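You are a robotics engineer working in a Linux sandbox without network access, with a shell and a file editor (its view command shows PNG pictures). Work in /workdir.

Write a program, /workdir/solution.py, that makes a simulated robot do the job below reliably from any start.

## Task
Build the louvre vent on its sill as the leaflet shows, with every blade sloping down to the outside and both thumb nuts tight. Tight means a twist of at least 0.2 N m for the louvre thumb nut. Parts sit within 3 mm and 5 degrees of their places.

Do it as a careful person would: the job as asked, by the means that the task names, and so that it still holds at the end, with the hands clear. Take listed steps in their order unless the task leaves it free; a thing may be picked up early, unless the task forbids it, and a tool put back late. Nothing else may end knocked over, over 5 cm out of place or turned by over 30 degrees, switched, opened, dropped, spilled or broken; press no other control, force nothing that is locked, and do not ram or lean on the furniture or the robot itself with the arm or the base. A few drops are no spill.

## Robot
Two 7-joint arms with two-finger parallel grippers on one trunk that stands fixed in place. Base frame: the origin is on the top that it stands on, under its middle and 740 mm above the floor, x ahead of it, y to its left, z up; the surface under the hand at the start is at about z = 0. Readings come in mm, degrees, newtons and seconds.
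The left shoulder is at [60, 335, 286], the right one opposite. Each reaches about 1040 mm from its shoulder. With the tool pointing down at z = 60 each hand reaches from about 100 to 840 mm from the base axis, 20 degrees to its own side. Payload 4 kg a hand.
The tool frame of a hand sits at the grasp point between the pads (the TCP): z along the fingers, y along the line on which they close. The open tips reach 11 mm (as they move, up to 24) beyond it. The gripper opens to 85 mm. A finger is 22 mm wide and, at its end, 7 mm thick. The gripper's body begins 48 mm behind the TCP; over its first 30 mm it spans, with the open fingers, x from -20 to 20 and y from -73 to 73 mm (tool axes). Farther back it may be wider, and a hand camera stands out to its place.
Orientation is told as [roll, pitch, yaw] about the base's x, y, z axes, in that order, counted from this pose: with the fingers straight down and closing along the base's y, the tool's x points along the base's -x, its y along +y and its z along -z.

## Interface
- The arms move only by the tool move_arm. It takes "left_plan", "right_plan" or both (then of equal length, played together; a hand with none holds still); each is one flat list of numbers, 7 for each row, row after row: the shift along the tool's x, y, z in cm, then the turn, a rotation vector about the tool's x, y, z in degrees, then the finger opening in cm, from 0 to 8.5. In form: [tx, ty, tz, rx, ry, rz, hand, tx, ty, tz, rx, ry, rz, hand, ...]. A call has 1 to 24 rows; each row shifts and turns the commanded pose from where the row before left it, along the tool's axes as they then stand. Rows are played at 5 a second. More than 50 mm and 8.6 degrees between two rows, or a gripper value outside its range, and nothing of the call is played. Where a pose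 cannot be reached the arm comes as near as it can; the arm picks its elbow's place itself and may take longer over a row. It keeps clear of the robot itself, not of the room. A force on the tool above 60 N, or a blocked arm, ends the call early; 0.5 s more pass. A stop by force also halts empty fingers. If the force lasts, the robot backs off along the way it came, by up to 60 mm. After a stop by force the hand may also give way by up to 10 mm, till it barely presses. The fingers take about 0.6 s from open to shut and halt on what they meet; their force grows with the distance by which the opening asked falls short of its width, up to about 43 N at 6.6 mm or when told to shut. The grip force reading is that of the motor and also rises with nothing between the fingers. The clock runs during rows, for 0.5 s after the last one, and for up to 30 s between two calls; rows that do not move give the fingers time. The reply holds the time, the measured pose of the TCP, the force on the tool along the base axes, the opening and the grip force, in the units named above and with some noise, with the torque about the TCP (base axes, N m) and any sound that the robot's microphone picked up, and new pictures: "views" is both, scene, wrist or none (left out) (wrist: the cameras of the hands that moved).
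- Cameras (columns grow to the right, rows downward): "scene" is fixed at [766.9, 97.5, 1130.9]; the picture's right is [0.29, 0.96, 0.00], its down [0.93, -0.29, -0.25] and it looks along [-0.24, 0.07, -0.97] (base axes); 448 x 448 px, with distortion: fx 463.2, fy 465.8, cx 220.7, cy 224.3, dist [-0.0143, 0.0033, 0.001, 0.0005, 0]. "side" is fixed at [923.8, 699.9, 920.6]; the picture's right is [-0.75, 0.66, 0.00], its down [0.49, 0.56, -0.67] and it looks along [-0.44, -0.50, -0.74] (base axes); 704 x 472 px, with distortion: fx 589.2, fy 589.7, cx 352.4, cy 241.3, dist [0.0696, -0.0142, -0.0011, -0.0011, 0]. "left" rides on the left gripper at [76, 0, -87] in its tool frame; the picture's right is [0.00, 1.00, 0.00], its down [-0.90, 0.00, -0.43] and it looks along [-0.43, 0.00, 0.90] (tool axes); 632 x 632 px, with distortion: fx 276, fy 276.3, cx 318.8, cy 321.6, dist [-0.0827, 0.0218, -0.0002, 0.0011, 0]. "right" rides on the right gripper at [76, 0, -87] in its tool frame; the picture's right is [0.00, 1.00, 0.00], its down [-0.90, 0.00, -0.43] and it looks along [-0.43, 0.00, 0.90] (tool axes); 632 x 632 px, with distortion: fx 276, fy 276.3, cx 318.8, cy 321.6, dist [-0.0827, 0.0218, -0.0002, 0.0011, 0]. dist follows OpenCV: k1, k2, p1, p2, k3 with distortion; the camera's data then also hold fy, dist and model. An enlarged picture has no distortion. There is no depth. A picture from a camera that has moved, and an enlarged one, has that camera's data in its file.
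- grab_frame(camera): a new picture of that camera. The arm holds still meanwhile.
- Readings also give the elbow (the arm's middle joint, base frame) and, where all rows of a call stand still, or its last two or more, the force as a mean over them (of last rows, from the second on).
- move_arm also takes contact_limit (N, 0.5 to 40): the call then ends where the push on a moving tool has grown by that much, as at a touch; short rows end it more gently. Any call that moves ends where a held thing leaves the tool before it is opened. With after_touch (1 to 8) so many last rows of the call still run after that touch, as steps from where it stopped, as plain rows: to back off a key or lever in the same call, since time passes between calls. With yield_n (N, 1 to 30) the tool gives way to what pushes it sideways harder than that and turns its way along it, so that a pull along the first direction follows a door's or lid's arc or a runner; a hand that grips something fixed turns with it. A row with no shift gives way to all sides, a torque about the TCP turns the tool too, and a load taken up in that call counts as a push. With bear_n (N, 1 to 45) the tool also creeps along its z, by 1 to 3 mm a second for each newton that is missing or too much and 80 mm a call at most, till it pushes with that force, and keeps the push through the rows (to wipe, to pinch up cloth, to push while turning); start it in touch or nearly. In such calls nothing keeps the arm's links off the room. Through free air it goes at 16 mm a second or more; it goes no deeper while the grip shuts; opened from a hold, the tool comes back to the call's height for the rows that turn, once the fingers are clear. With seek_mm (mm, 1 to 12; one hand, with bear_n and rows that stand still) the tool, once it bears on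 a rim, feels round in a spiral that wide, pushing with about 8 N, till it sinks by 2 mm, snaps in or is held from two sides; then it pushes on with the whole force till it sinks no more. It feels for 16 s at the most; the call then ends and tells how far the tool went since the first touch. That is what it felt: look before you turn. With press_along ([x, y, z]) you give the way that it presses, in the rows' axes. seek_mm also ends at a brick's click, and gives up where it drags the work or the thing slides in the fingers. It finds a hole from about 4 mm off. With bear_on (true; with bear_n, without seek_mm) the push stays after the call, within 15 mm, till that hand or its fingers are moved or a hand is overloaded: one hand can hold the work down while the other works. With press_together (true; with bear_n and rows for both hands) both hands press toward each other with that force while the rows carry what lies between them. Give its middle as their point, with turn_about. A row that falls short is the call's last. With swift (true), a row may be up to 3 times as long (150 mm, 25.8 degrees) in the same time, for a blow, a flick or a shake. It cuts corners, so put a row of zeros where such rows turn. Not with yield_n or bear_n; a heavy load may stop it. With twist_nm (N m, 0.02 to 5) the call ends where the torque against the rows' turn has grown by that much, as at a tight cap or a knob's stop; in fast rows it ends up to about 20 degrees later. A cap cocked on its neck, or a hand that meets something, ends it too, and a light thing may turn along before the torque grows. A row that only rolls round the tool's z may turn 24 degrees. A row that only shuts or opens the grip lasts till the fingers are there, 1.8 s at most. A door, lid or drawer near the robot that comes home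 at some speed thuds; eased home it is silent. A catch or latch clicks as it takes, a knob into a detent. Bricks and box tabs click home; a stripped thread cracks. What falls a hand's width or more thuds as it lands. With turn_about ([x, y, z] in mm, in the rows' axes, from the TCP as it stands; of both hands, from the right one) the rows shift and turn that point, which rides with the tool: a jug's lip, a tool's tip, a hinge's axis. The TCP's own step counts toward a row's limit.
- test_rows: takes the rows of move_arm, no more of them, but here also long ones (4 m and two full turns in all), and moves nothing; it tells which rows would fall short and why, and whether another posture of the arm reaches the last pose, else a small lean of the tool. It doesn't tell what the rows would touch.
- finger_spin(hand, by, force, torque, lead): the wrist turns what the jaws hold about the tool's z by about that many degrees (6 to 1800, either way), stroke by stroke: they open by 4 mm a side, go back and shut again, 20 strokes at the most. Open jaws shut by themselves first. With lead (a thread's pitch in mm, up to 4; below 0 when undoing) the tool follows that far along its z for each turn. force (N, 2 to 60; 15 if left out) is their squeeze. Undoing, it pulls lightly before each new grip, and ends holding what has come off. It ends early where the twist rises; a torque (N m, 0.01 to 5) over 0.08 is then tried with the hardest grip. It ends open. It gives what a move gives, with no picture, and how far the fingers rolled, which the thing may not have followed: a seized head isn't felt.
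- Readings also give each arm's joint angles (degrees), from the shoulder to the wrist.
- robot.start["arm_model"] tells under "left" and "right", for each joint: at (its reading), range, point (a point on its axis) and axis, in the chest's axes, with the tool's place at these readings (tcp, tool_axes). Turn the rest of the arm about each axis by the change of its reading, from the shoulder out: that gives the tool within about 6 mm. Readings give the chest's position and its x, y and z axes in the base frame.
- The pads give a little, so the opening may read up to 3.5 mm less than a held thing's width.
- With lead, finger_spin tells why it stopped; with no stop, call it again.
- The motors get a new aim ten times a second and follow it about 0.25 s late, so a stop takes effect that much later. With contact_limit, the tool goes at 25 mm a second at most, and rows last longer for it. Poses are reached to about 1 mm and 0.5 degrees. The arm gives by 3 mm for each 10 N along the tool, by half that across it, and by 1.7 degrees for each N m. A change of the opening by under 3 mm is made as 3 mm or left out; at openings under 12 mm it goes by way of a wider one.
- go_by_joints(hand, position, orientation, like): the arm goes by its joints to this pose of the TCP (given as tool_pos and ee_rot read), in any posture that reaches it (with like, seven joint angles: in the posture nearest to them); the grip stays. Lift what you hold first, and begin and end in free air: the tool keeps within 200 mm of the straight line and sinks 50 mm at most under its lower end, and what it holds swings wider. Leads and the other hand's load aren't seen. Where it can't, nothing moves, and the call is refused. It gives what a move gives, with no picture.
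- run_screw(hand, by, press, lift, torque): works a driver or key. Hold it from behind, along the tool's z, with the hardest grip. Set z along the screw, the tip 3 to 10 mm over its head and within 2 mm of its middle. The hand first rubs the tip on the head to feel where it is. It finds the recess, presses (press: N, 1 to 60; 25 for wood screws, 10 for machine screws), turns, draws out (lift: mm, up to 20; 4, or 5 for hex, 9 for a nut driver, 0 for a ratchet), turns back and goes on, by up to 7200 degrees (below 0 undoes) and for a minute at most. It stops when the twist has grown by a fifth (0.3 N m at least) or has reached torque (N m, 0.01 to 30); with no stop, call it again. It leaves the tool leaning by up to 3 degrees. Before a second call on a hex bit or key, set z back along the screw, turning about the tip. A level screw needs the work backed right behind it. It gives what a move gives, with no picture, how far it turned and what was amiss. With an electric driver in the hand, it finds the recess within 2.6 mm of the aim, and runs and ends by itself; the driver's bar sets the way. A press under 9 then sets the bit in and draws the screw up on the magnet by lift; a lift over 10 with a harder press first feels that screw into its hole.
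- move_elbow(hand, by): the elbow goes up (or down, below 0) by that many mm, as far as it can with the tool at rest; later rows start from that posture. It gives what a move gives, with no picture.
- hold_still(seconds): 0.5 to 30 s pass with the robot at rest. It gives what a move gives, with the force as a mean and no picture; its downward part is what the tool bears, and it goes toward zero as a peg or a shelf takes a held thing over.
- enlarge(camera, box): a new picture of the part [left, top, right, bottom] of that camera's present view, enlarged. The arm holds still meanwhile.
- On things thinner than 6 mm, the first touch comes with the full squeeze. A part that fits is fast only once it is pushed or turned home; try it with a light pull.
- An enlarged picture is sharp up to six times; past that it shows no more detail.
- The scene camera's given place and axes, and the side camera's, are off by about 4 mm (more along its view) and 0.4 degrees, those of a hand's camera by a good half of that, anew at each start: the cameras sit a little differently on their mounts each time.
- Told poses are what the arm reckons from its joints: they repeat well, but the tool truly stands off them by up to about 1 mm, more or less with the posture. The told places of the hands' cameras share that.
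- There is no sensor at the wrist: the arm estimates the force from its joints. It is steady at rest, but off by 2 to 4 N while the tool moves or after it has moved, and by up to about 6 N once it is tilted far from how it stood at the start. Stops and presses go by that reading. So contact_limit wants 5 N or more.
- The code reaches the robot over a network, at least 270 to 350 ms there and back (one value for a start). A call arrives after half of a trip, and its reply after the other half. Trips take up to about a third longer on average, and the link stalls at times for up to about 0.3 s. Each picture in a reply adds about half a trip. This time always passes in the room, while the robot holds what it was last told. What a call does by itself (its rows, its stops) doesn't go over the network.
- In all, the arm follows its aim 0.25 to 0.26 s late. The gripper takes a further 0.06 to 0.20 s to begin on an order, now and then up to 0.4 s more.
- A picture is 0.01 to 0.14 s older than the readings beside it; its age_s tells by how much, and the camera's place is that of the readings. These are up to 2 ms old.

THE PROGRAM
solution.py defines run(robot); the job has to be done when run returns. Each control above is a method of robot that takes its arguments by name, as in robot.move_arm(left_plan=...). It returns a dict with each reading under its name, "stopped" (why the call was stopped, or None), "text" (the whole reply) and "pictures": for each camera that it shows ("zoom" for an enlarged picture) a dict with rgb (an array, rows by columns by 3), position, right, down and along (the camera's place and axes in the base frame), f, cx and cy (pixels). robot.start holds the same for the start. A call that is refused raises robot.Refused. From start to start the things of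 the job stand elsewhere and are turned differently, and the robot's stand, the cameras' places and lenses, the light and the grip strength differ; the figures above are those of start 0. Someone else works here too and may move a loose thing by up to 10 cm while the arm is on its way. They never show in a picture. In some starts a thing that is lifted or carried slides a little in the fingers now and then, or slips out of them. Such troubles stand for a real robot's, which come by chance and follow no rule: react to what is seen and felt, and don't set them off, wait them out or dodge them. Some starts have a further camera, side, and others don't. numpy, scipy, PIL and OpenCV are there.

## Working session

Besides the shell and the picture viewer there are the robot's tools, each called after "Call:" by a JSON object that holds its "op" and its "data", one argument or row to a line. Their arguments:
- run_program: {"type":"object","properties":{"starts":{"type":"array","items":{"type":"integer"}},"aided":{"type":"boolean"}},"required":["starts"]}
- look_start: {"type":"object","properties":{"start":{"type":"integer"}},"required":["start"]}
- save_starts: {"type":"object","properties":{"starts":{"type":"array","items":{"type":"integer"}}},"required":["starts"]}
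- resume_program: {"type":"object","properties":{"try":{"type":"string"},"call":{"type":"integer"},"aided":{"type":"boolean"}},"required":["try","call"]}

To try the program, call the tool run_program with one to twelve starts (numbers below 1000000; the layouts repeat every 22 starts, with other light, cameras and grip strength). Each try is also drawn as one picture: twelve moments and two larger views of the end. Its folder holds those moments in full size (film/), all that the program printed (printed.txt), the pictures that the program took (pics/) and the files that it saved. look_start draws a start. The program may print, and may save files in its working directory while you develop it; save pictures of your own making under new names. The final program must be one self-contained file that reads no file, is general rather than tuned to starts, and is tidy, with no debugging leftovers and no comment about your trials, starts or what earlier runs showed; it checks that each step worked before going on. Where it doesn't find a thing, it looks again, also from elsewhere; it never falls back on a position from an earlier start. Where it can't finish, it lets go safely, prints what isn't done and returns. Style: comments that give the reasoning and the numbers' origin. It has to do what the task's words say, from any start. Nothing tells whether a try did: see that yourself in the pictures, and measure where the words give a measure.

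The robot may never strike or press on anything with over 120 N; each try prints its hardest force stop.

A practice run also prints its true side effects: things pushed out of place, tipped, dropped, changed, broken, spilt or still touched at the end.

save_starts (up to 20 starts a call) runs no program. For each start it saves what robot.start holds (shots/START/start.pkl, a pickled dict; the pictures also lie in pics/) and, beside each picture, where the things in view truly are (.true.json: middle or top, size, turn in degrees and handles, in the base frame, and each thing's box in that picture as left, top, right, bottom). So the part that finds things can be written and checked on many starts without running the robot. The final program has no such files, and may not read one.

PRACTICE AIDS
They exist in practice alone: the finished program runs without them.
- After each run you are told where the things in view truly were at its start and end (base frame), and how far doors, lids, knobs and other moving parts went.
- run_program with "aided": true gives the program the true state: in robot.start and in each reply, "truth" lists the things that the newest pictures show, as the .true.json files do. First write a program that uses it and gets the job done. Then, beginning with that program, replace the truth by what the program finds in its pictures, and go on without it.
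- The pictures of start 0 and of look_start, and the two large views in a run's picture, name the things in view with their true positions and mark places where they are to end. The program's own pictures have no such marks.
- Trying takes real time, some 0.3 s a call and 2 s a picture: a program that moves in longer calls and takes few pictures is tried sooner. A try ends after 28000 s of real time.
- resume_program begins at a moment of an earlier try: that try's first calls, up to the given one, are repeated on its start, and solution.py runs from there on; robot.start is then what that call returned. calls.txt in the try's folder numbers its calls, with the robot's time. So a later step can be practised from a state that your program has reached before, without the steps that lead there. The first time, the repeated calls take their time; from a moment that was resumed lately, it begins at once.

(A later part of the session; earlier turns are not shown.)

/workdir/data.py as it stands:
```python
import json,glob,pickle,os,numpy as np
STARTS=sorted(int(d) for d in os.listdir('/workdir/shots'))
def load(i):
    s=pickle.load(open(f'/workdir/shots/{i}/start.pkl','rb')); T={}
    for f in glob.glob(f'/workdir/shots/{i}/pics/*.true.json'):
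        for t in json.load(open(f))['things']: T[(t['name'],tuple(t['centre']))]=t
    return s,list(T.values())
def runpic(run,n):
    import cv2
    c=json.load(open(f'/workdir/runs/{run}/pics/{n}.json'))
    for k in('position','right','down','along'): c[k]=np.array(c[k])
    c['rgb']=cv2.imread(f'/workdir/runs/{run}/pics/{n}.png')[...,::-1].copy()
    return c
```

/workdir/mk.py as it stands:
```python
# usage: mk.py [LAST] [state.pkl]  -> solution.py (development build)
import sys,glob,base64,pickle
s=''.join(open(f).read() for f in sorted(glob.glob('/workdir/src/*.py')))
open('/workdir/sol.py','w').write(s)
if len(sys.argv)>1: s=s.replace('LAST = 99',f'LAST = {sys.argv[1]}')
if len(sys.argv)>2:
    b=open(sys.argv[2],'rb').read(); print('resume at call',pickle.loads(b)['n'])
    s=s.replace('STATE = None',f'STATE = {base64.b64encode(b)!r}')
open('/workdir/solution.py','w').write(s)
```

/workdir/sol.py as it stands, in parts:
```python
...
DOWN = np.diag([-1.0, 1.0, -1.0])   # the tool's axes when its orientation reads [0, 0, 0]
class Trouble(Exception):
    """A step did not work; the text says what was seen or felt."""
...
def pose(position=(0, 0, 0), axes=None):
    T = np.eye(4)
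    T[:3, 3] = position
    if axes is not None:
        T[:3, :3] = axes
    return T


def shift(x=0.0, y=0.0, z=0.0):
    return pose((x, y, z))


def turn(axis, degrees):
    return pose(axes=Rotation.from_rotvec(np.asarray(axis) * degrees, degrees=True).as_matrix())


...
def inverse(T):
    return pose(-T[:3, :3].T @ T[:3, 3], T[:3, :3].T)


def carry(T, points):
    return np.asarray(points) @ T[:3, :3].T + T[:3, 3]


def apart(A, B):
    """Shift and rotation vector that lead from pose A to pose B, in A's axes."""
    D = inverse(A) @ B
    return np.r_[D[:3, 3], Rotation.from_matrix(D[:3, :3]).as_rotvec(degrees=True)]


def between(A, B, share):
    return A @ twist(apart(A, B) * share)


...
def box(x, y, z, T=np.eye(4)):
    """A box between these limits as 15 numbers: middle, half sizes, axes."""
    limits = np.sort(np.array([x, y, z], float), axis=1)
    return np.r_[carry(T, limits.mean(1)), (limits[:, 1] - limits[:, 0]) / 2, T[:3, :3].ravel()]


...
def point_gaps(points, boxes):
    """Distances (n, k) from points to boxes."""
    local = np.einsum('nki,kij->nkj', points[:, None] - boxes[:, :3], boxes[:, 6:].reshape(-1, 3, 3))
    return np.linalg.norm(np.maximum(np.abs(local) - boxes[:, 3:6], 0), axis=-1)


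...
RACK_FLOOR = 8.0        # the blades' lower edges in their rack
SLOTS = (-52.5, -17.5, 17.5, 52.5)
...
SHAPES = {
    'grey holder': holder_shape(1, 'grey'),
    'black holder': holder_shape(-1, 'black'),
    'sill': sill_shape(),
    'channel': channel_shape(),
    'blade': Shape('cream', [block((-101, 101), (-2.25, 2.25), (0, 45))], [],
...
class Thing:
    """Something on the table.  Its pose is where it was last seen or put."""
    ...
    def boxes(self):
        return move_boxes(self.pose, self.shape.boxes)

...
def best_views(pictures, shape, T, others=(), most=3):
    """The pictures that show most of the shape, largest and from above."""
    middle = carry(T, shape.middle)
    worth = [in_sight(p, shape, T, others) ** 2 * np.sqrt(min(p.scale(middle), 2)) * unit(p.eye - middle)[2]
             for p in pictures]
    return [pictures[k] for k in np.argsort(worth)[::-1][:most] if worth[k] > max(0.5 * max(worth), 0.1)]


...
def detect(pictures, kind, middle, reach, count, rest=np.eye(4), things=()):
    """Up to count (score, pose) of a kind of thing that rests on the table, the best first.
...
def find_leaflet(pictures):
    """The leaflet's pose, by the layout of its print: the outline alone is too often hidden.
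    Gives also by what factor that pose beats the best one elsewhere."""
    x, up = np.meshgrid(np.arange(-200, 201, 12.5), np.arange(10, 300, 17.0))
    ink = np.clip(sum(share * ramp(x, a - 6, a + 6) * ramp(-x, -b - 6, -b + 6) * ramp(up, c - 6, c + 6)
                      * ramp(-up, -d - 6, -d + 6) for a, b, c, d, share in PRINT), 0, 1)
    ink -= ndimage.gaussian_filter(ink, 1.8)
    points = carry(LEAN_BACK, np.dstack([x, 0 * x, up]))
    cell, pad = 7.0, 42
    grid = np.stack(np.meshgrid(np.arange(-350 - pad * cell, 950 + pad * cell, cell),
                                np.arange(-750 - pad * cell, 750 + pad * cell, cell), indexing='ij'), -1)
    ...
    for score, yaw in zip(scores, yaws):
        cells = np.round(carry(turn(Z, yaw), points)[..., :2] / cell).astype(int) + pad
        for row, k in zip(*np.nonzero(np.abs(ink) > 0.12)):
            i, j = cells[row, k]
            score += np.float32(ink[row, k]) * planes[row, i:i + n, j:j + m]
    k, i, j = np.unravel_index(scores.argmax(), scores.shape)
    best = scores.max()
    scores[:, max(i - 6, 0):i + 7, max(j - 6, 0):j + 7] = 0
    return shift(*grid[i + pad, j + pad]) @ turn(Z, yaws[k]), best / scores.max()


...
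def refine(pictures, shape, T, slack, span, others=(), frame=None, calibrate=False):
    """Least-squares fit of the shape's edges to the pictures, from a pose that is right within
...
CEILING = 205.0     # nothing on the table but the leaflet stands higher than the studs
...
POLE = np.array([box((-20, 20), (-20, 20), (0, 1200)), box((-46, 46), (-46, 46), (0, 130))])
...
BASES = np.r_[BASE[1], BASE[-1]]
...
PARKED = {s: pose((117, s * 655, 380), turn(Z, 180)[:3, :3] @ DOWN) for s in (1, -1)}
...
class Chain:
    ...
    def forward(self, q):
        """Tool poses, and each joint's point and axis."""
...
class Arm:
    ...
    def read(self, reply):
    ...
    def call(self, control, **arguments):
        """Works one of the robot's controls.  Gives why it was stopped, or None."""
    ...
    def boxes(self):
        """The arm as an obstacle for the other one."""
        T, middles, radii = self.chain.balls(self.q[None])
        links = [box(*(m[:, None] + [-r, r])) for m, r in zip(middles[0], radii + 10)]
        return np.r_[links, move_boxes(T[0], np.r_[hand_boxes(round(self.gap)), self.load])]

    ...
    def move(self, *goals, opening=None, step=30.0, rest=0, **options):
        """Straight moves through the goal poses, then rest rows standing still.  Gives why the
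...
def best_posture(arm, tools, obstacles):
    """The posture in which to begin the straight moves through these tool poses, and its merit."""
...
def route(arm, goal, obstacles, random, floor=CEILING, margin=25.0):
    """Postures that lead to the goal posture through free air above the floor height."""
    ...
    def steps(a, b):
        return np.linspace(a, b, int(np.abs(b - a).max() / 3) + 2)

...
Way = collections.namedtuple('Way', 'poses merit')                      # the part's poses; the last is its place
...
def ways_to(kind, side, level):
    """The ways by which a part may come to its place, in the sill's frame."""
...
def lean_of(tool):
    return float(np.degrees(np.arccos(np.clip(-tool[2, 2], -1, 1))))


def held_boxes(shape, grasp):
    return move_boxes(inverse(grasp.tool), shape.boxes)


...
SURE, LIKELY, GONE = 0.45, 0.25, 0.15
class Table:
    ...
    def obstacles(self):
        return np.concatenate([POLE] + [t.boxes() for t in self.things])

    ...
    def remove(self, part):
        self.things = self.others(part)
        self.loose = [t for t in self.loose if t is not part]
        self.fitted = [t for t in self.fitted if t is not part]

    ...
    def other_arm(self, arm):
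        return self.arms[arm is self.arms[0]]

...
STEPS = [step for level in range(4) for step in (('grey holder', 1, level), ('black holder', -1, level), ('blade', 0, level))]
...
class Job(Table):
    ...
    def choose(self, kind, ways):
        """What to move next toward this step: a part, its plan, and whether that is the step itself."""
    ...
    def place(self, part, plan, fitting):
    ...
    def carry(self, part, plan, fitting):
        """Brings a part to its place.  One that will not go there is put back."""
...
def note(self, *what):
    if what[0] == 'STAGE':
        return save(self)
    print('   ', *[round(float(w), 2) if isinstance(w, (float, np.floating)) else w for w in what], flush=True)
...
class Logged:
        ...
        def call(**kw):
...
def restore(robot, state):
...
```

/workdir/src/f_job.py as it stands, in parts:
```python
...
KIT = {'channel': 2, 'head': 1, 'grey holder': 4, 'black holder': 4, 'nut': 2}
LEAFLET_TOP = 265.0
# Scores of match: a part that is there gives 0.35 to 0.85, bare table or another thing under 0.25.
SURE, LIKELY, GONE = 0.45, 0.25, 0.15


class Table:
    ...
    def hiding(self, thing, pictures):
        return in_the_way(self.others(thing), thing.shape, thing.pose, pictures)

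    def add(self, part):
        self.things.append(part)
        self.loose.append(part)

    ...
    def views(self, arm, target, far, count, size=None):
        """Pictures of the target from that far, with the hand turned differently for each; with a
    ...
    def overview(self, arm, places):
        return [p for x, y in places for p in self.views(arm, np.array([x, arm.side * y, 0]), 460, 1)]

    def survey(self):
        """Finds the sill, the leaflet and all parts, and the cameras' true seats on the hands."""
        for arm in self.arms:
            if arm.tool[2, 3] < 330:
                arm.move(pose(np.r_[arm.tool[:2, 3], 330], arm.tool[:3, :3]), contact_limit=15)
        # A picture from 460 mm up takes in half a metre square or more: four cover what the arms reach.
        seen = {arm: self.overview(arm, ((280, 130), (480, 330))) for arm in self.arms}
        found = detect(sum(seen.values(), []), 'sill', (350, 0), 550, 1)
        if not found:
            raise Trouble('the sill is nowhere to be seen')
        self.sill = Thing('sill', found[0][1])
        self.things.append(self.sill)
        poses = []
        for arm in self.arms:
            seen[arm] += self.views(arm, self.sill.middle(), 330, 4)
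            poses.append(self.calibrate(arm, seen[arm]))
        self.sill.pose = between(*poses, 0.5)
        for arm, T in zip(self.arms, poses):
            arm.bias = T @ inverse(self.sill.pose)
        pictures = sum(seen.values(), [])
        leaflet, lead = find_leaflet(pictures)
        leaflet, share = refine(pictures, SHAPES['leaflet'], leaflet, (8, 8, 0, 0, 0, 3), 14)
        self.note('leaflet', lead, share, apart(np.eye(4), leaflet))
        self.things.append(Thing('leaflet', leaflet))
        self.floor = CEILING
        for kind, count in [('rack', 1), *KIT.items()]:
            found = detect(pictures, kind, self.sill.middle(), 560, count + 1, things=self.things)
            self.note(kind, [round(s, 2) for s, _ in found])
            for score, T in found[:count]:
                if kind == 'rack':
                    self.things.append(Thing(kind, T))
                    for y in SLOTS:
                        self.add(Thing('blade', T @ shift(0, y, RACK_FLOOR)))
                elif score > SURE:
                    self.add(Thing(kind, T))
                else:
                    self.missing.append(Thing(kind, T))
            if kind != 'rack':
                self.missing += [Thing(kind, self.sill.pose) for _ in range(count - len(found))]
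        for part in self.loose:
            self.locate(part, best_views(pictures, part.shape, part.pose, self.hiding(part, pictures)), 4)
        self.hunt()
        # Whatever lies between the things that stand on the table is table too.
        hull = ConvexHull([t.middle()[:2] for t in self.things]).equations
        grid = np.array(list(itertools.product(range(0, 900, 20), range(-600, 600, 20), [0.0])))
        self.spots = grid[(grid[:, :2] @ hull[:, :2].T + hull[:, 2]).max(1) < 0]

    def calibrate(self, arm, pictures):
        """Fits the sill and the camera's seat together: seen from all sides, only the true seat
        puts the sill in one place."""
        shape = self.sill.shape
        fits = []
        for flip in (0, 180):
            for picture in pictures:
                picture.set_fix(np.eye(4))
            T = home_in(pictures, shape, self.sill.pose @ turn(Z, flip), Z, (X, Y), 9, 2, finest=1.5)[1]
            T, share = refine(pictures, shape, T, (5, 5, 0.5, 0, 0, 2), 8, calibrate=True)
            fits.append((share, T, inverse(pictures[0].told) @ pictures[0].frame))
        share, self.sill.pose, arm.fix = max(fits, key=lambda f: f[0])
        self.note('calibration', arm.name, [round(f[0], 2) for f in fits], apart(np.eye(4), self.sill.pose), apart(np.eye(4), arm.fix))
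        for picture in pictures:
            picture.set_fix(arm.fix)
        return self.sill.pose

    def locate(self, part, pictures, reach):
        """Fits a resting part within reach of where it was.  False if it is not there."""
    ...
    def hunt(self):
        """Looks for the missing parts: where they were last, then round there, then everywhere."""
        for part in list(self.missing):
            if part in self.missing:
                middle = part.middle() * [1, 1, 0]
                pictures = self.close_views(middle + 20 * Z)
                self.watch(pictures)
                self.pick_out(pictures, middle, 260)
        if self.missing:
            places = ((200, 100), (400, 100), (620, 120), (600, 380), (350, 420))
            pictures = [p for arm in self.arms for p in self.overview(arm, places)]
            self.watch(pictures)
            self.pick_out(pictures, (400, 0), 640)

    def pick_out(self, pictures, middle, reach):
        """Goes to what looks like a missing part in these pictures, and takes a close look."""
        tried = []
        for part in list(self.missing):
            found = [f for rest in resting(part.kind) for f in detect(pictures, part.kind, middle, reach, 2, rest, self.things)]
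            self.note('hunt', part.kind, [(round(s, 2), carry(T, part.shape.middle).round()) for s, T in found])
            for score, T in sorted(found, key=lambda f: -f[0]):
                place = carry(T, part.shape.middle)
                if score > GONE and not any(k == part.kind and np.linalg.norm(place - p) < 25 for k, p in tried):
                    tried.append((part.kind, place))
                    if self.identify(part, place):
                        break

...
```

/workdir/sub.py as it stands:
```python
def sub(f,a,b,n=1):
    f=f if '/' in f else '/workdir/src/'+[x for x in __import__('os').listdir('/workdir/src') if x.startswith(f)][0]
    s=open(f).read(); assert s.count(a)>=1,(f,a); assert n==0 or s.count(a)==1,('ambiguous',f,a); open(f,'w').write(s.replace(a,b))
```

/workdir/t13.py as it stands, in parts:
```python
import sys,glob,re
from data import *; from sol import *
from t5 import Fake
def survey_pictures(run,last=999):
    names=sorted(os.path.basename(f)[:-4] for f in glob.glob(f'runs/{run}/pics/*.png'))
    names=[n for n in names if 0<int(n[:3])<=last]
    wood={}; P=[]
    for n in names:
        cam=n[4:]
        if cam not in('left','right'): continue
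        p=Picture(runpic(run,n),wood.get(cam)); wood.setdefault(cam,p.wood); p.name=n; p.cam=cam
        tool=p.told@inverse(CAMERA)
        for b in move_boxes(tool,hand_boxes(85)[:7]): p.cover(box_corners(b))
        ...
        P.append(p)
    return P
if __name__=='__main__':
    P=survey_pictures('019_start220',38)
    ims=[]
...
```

View /workdir/v/a.png

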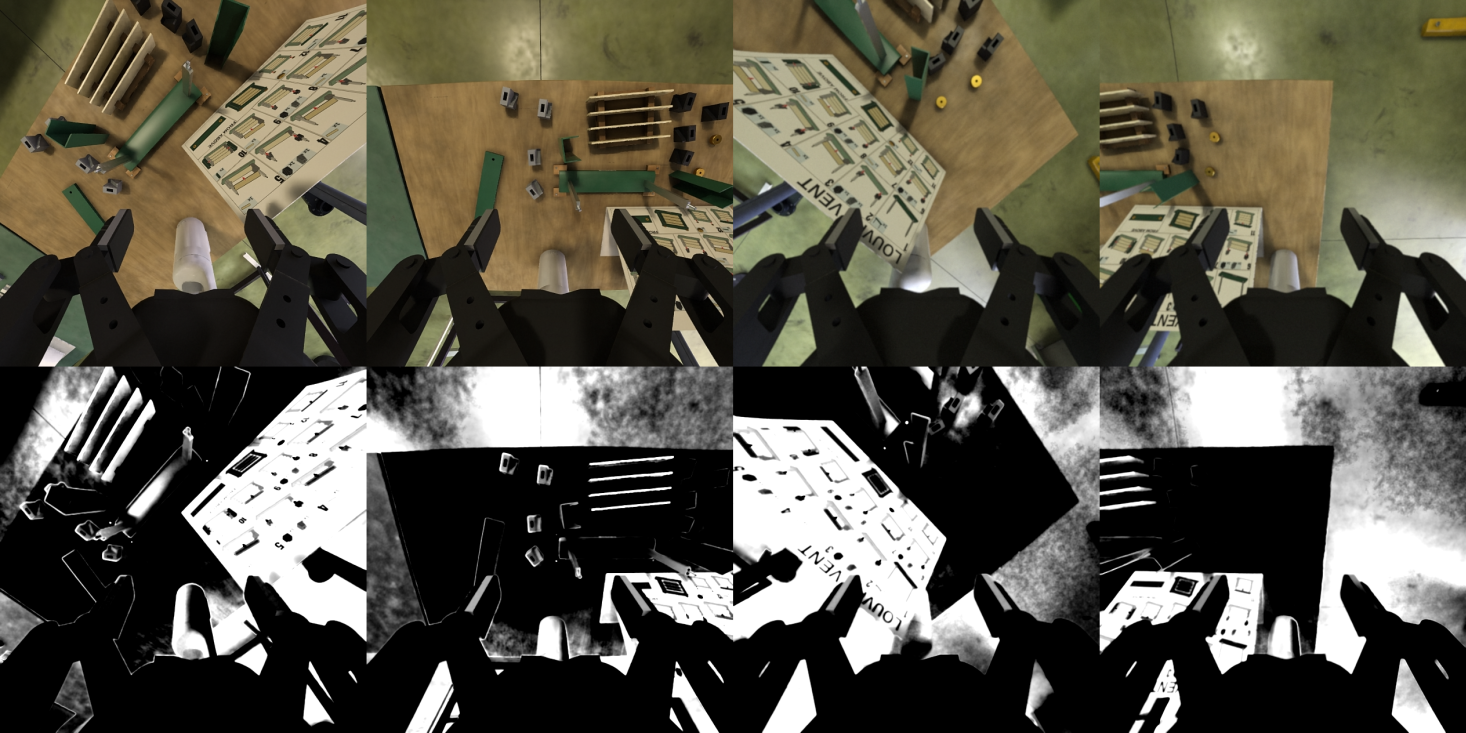

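```bash
cd /workdir && ls runs/019_start201 | grep -v "fit_\|state_"; grep -n "go_by_joints" runs/019_start201/calls.txt | sed -n 1,2p | cut -c1-400; grep -n -i "refus" runs/019_start2*/calls.txt | cut -c1-500; sed -n '385,392p' runs/019_start201/calls.txt | cut -c1-400; python3 - <<'EOF'
from data import *
s,_=load(3); print(s['arm_model']['left']['range'])
EOF
```

```text
calls.txt
film
film.png
pics
printed.txt
solution.py
3:3 5.5 s go_by_joints
4:4 16.3 s go_by_joints
385 1422.3 s move_arm
386 1423.6 s move_arm
387 1433.4 s move_arm
388 1435.5 s go_by_joints
389 1435.8 s grab_frame
390 1436.3 s enlarge
391 1436.9 s enlarge
392 1446.0 s move_arm
[[-175.0, 175.0], [-126.0, 126.0], [-175.0, 175.0], [2.0, 145.0], [-175.0, 175.0], [-117.0, 117.0], [-175.0, 175.0]]
```

```bash
cd /workdir && cat > t14.py <<'EOF'
import sys
from data import *; import sol; from sol import *
class F: pass
def job_of(path):
    f=F(); return restore(f,pickle.load(open(path,'rb')))
def ways_of(job):
    step=STEPS[len(job.fitted)]
    return step,[Way([job.sill.pose@T for T in w.poses],w.merit) for w in ways_to(*step)]
if __name__=='__main__':
    job=job_of('runs/019_start201/state_378.pkl')
    step,ways=ways_of(job)
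    part,pl,f=job.choose(step[0],ways)
    print(pl.pick,pl.place)
    a=pl.arm; a.q=pl.pick; a.gap=4.4; a.load=held_boxes(part.shape,pl.grasp); job.remove(part)
    o=job.other_arm(a); o.q=best_posture(o,[PARKED[o.side]],POLE)[0]
    qs=route(a,pl.place,np.r_[job.obstacles(),o.boxes()],job.random,job.floor)
    for q in qs: print(q, a.chain.forward(q[None])[0][0][:3,3])
    for q in np.linspace(pl.pick,qs[0],9): T=a.chain.forward(q[None])[0][0]; print(T[:3,3],lean_of(T))
EOF
python3 t14.py
```

```text
[  37.02   38.75    0.01   55.25   -0.     85.99 -154.25] [ 76.11  45.39   0.02  54.29  29.81  98.85 148.72]
[ 76.46  45.14   1.16  36.44  31.89 114.   158.79] [ 331.03 -137.2   374.45]
[ 76.11  45.39   0.02  54.29  29.81  98.85 148.72] [ 330.57 -136.32  274.66]
[519.67 -18.31 282.46] 8.537736462515939e-07
[499.08 -35.99 288.18] 4.519006729956043
[478.38 -52.76 295.78] 9.0407015292489
[457.21 -68.85 305.2 ] 13.54255265899747
[435.16 -84.35 316.33] 18.001683793660778
[411.83 -99.17 329.02] 22.39470012330076
[ 386.87 -113.12  343.09] 26.697526679294697
[ 360.   -125.92  358.32] 30.885269160557346
[ 331.03 -137.2   374.45] 34.93210988963492
```

```bash
cd /workdir && python3 - <<'EOF'
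from sub import sub
sub('b_','''    inside: points well within the outline from any side; boxes: what the planner keeps clear of.
    """

    def __init__(self, colour, solids, rims, boxes, spacing):
        self.colour = colour
''','''    inside: points well within the outline from any side; boxes: what the planner keeps clear of;
    stripes: for a thing that is told by its stripes, points on them and points between them.
    """

    def __init__(self, colour, solids, rims, boxes, spacing, stripes=None):
        self.colour, self.stripes = colour, stripes
''')
sub('b_','''        self.inside = cloud[within][:48]
''','''        self.inside = stripes[0] if stripes else cloud[within][:48]
''')
sub('b_','''                  [box((-80, 80), (-75, 75), (0, 25))], 5.0),''','''                  [box((-80, 80), (-75, 75), (0, 25))], 5.0,
                  [np.array(list(itertools.product(range(-88, 89, 16), ys, [RACK_FLOOR + 45]))) for ys in (SLOTS, (-35, 0, 35))]),''')
sub('c_','''    points = np.r_[inside, around]
    weights = np.r_[np.full(len(inside), 1 / len(inside)), np.full(len(around), -0.7 / len(around))]
''','''    around, against = (carry(rest, shape.stripes[1]), 1.0) if shape.stripes else (around, 0.7)
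    points = np.r_[inside, around]
    weights = np.r_[np.full(len(inside), 1 / len(inside)), np.full(len(around), -against / len(around))]
''')
sub('c_','(best > 0.12))','(best > 0.06))')
sub('a_','''class Slipped(Trouble):''','''class Refusal(Trouble):
    """The robot would not take a call."""


class Slipped(Trouble):''')
sub('d_',"raise Trouble(f'{control} was refused","raise Refusal(f'{control} was refused")
sub('d_','''        stopped = self.call('go_by_joints', hand=self.name, position=goal[:3, 3].tolist(), like=q.tolist(),
                            orientation=Rotation.from_matrix(goal[:3, :3] @ DOWN).as_euler('xyz', degrees=True).tolist())
        self.aim = self.tool
''','''        try:
            stopped = self.call('go_by_joints', hand=self.name, position=goal[:3, 3].tolist(), like=q.tolist(),
                                orientation=Rotation.from_matrix(goal[:3, :3] @ DOWN).as_euler('xyz', degrees=True).tolist())
        except Refusal:
            # The same way, in short straight steps.
            stopped = self.move(*self.chain.forward(np.linspace(self.q, q, int(np.abs(q - self.q).max() / 6) + 2))[0][1:])
        self.aim = self.tool
''')
sub('d_','''        # go_by_joints takes only ways that keep within 200 mm of straight and sink 50 mm at most.
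''','''        # go_by_joints takes only ways that keep within 200 mm of straight and sink 50 mm at most,
        # and it does not turn a joint the long way round.
''')
sub('d_','''if bulge < 140 and p[:, 2].min() > min(p[0, 2], p[-1, 2]) - 30:''','''if bulge < 140 and p[:, 2].min() > min(p[0, 2], p[-1, 2]) - 30 and np.abs(b - a).max() < 175:''')
sub('f_','''        if score > LIKELY and share > 0.6:
''','''        if score > LIKELY and share > 0.6 or score > SURE and len(pictures) > 1:
''')
sub('z_','''            s.n += 1; o = getattr(s.r, name)(**kw)
''','''            try: o = getattr(s.r, name)(**kw)
            except s.Refused as e:
                print('REFUSED', name, str(e)[:60], {k: np.round(v).tolist() for k, v in kw.items() if k in ('like', 'position')}); raise
            s.n += 1
''')
sub('z_',"'cpu', round(time.process_time()))","'cpu', round(time.process_time()), 'MB', __import__('resource').getrusage(0).ru_maxrss // 1024)")
sub('z_',"builtins.print('.' * 1500)","builtins.print(' ' * 2600)")
EOF
python3 mk.py; ls runs; cat > t15.py <<'EOF'
from t13 import *
for run in sys.argv[1:]:
    last=max(int(n[:3]) for n in os.listdir(f'runs/{run}/pics') if int(n[:3])<60)
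    P=survey_pictures(run,last)[:12]
    f=detect(P,'rack',(350,0,0),560,3)
    print(run,[(round(s,2),apart(np.eye(4),T)[[0,1,5]].round()) for s,T in f])
EOF
python3 t15.py 019_start220 019_start201 013_start8
```

```text
003_start0
004_start0
005_start0
006_start0
007_start0
008_start1
008_start6
009_start1
011_start1
012_start1
013_start8
014_start8
015_start8
016_start8
017_start8
018_start8
019_start201
019_start220
019_start220 [(0.71, array([528., 135., -84.])), (0.21, array([250.,  44., -92.])), (0.16, array([ 168., -558., -119.]))]
019_start201 [(0.64, array([471., -42., 117.])), (0.23, array([ 424., -436.,  120.]))]
013_start8 [(0.57, array([434.,  16., -41.])), (0.18, array([ 352., -459.,  -65.])), (0.18, array([-244., -241.,   15.]))]
```

```bash
cd /workdir && python3 - <<'EOF'
from sub import sub
s=open('src/f_job.py').read()
a=s.index('    def survey(self):'); b=s.index('    def calibrate(self')
new='''    def survey(self):
        """Finds the sill, the leaflet and all parts, and the cameras' true seats on the hands."""
        for arm in self.arms:
            if arm.tool[2, 3] < 330:
                arm.move(pose(np.r_[arm.tool[:2, 3], 330], arm.tool[:3, :3]), contact_limit=15)
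        seen, outlooks = {arm: self.overview(arm, OUTLOOKS[0]) for arm in self.arms}, list(OUTLOOKS[1:])

        def insist(kind, find, sure, least):
            """Adds what find gives, having looked from further places as long as it was in doubt."""
            while True:
                score, T = (find(sum(seen.values(), [])) or [(0, None)])[0]
                self.note(kind, score, T is not None and apart(np.eye(4), T))
                if score > sure or not outlooks:
                    break
                places = outlooks.pop(0)
                for arm in self.arms:
                    seen[arm] += self.overview(arm, places)
            if score < least:
                raise Trouble(f'the {kind} is nowhere to be seen')
            self.things.append(Thing(kind, T))
            return self.things[-1]

        self.sill = insist('sill', lambda pictures: detect(pictures, 'sill', (350, 0), 550, 1), 0.3, GONE)
        poses = []
        for arm in self.arms:
            seen[arm] += self.views(arm, self.sill.middle(), 330, 4)
            poses.append(self.calibrate(arm, seen[arm]))
        self.sill.pose = between(*poses, 0.5)
        for arm, T in zip(self.arms, poses):
            arm.bias = T @ inverse(self.sill.pose)
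        insist('leaflet', find_leaflet, 1.25, 1)
        self.floor = CEILING
        middle = self.sill.middle()
        rack = insist('rack', lambda pictures: detect(pictures, 'rack', middle, 560, 1, things=self.things), SURE, LIKELY)
        for y in SLOTS:
            self.add(Thing('blade', rack.pose @ shift(0, y, RACK_FLOOR)))
        pictures = sum(seen.values(), [])
        for kind, count in KIT.items():
            found = detect(pictures, kind, middle, 560, count + 1, things=self.things)
            self.note(kind, [round(s, 2) for s, _ in found])
            for score, T in (found + [(0, self.sill.pose)] * count)[:count]:
                (self.add if score > SURE else self.missing.append)(Thing(kind, T))
        for part in self.loose:
            self.locate(part, best_views(pictures, part.shape, part.pose, self.hiding(part, pictures)), 4)
        # Whatever lies between the things that stand on the table is table too.
        hull = ConvexHull([t.middle()[:2] for t in self.things]).equations
        grid = np.array(list(itertools.product(range(0, 900, 20), range(-600, 600, 20), [0.0])))
        self.spots = grid[(grid[:, :2] @ hull[:, :2].T + hull[:, 2]).max(1) < 0]
        self.hunt()

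'''
open('src/f_job.py','w').write(s[:a]+new+s[b:])
sub('f_','''LEAFLET_TOP = 265.0
''','''LEAFLET_TOP = 265.0
# Places to look at, for the left hand; the right one takes their mirror images.  A picture from
# 460 mm up takes in half a metre square or more: the first two cover most of what an arm reaches.
OUTLOOKS = (((280, 130), (480, 330)), ((560, 80), (320, 430)), ((200, 200), (660, 330)))
''')
sub('f_','''            places = ((200, 100), (400, 100), (620, 120), (600, 380), (350, 420))
            pictures = [p for arm in self.arms for p in self.overview(arm, places)]
''','''            pictures = [p for arm in self.arms for p in self.overview(arm, sum(OUTLOOKS, ()))]
''')
sub('c_','''    Gives also by what factor that pose beats the best one elsewhere."""''','''    Gives it as detect does; the score is the factor by which it beats the best pose elsewhere."""''')
sub('c_','''    return shift(*grid[i + pad, j + pad]) @ turn(Z, yaws[k]), best / scores.max()
''','''    T = shift(*grid[i + pad, j + pad]) @ turn(Z, yaws[k])
    return [(best / scores.max(), refine(pictures, SHAPES['leaflet'], T, (8, 8, 0, 0, 0, 3), 14)[0])]
''')
sub('f_','''                if score > GONE and not any(''','''                on_table = np.linalg.norm(self.spots - place, axis=1).min() < 250 and point_gaps(place[None], np.r_[POLE, BASES]).min() > 5
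                if score > LIKELY - 0.05 and on_table and not any(''')
EOF
python3 mk.py 0
```

```text
(no output)
```

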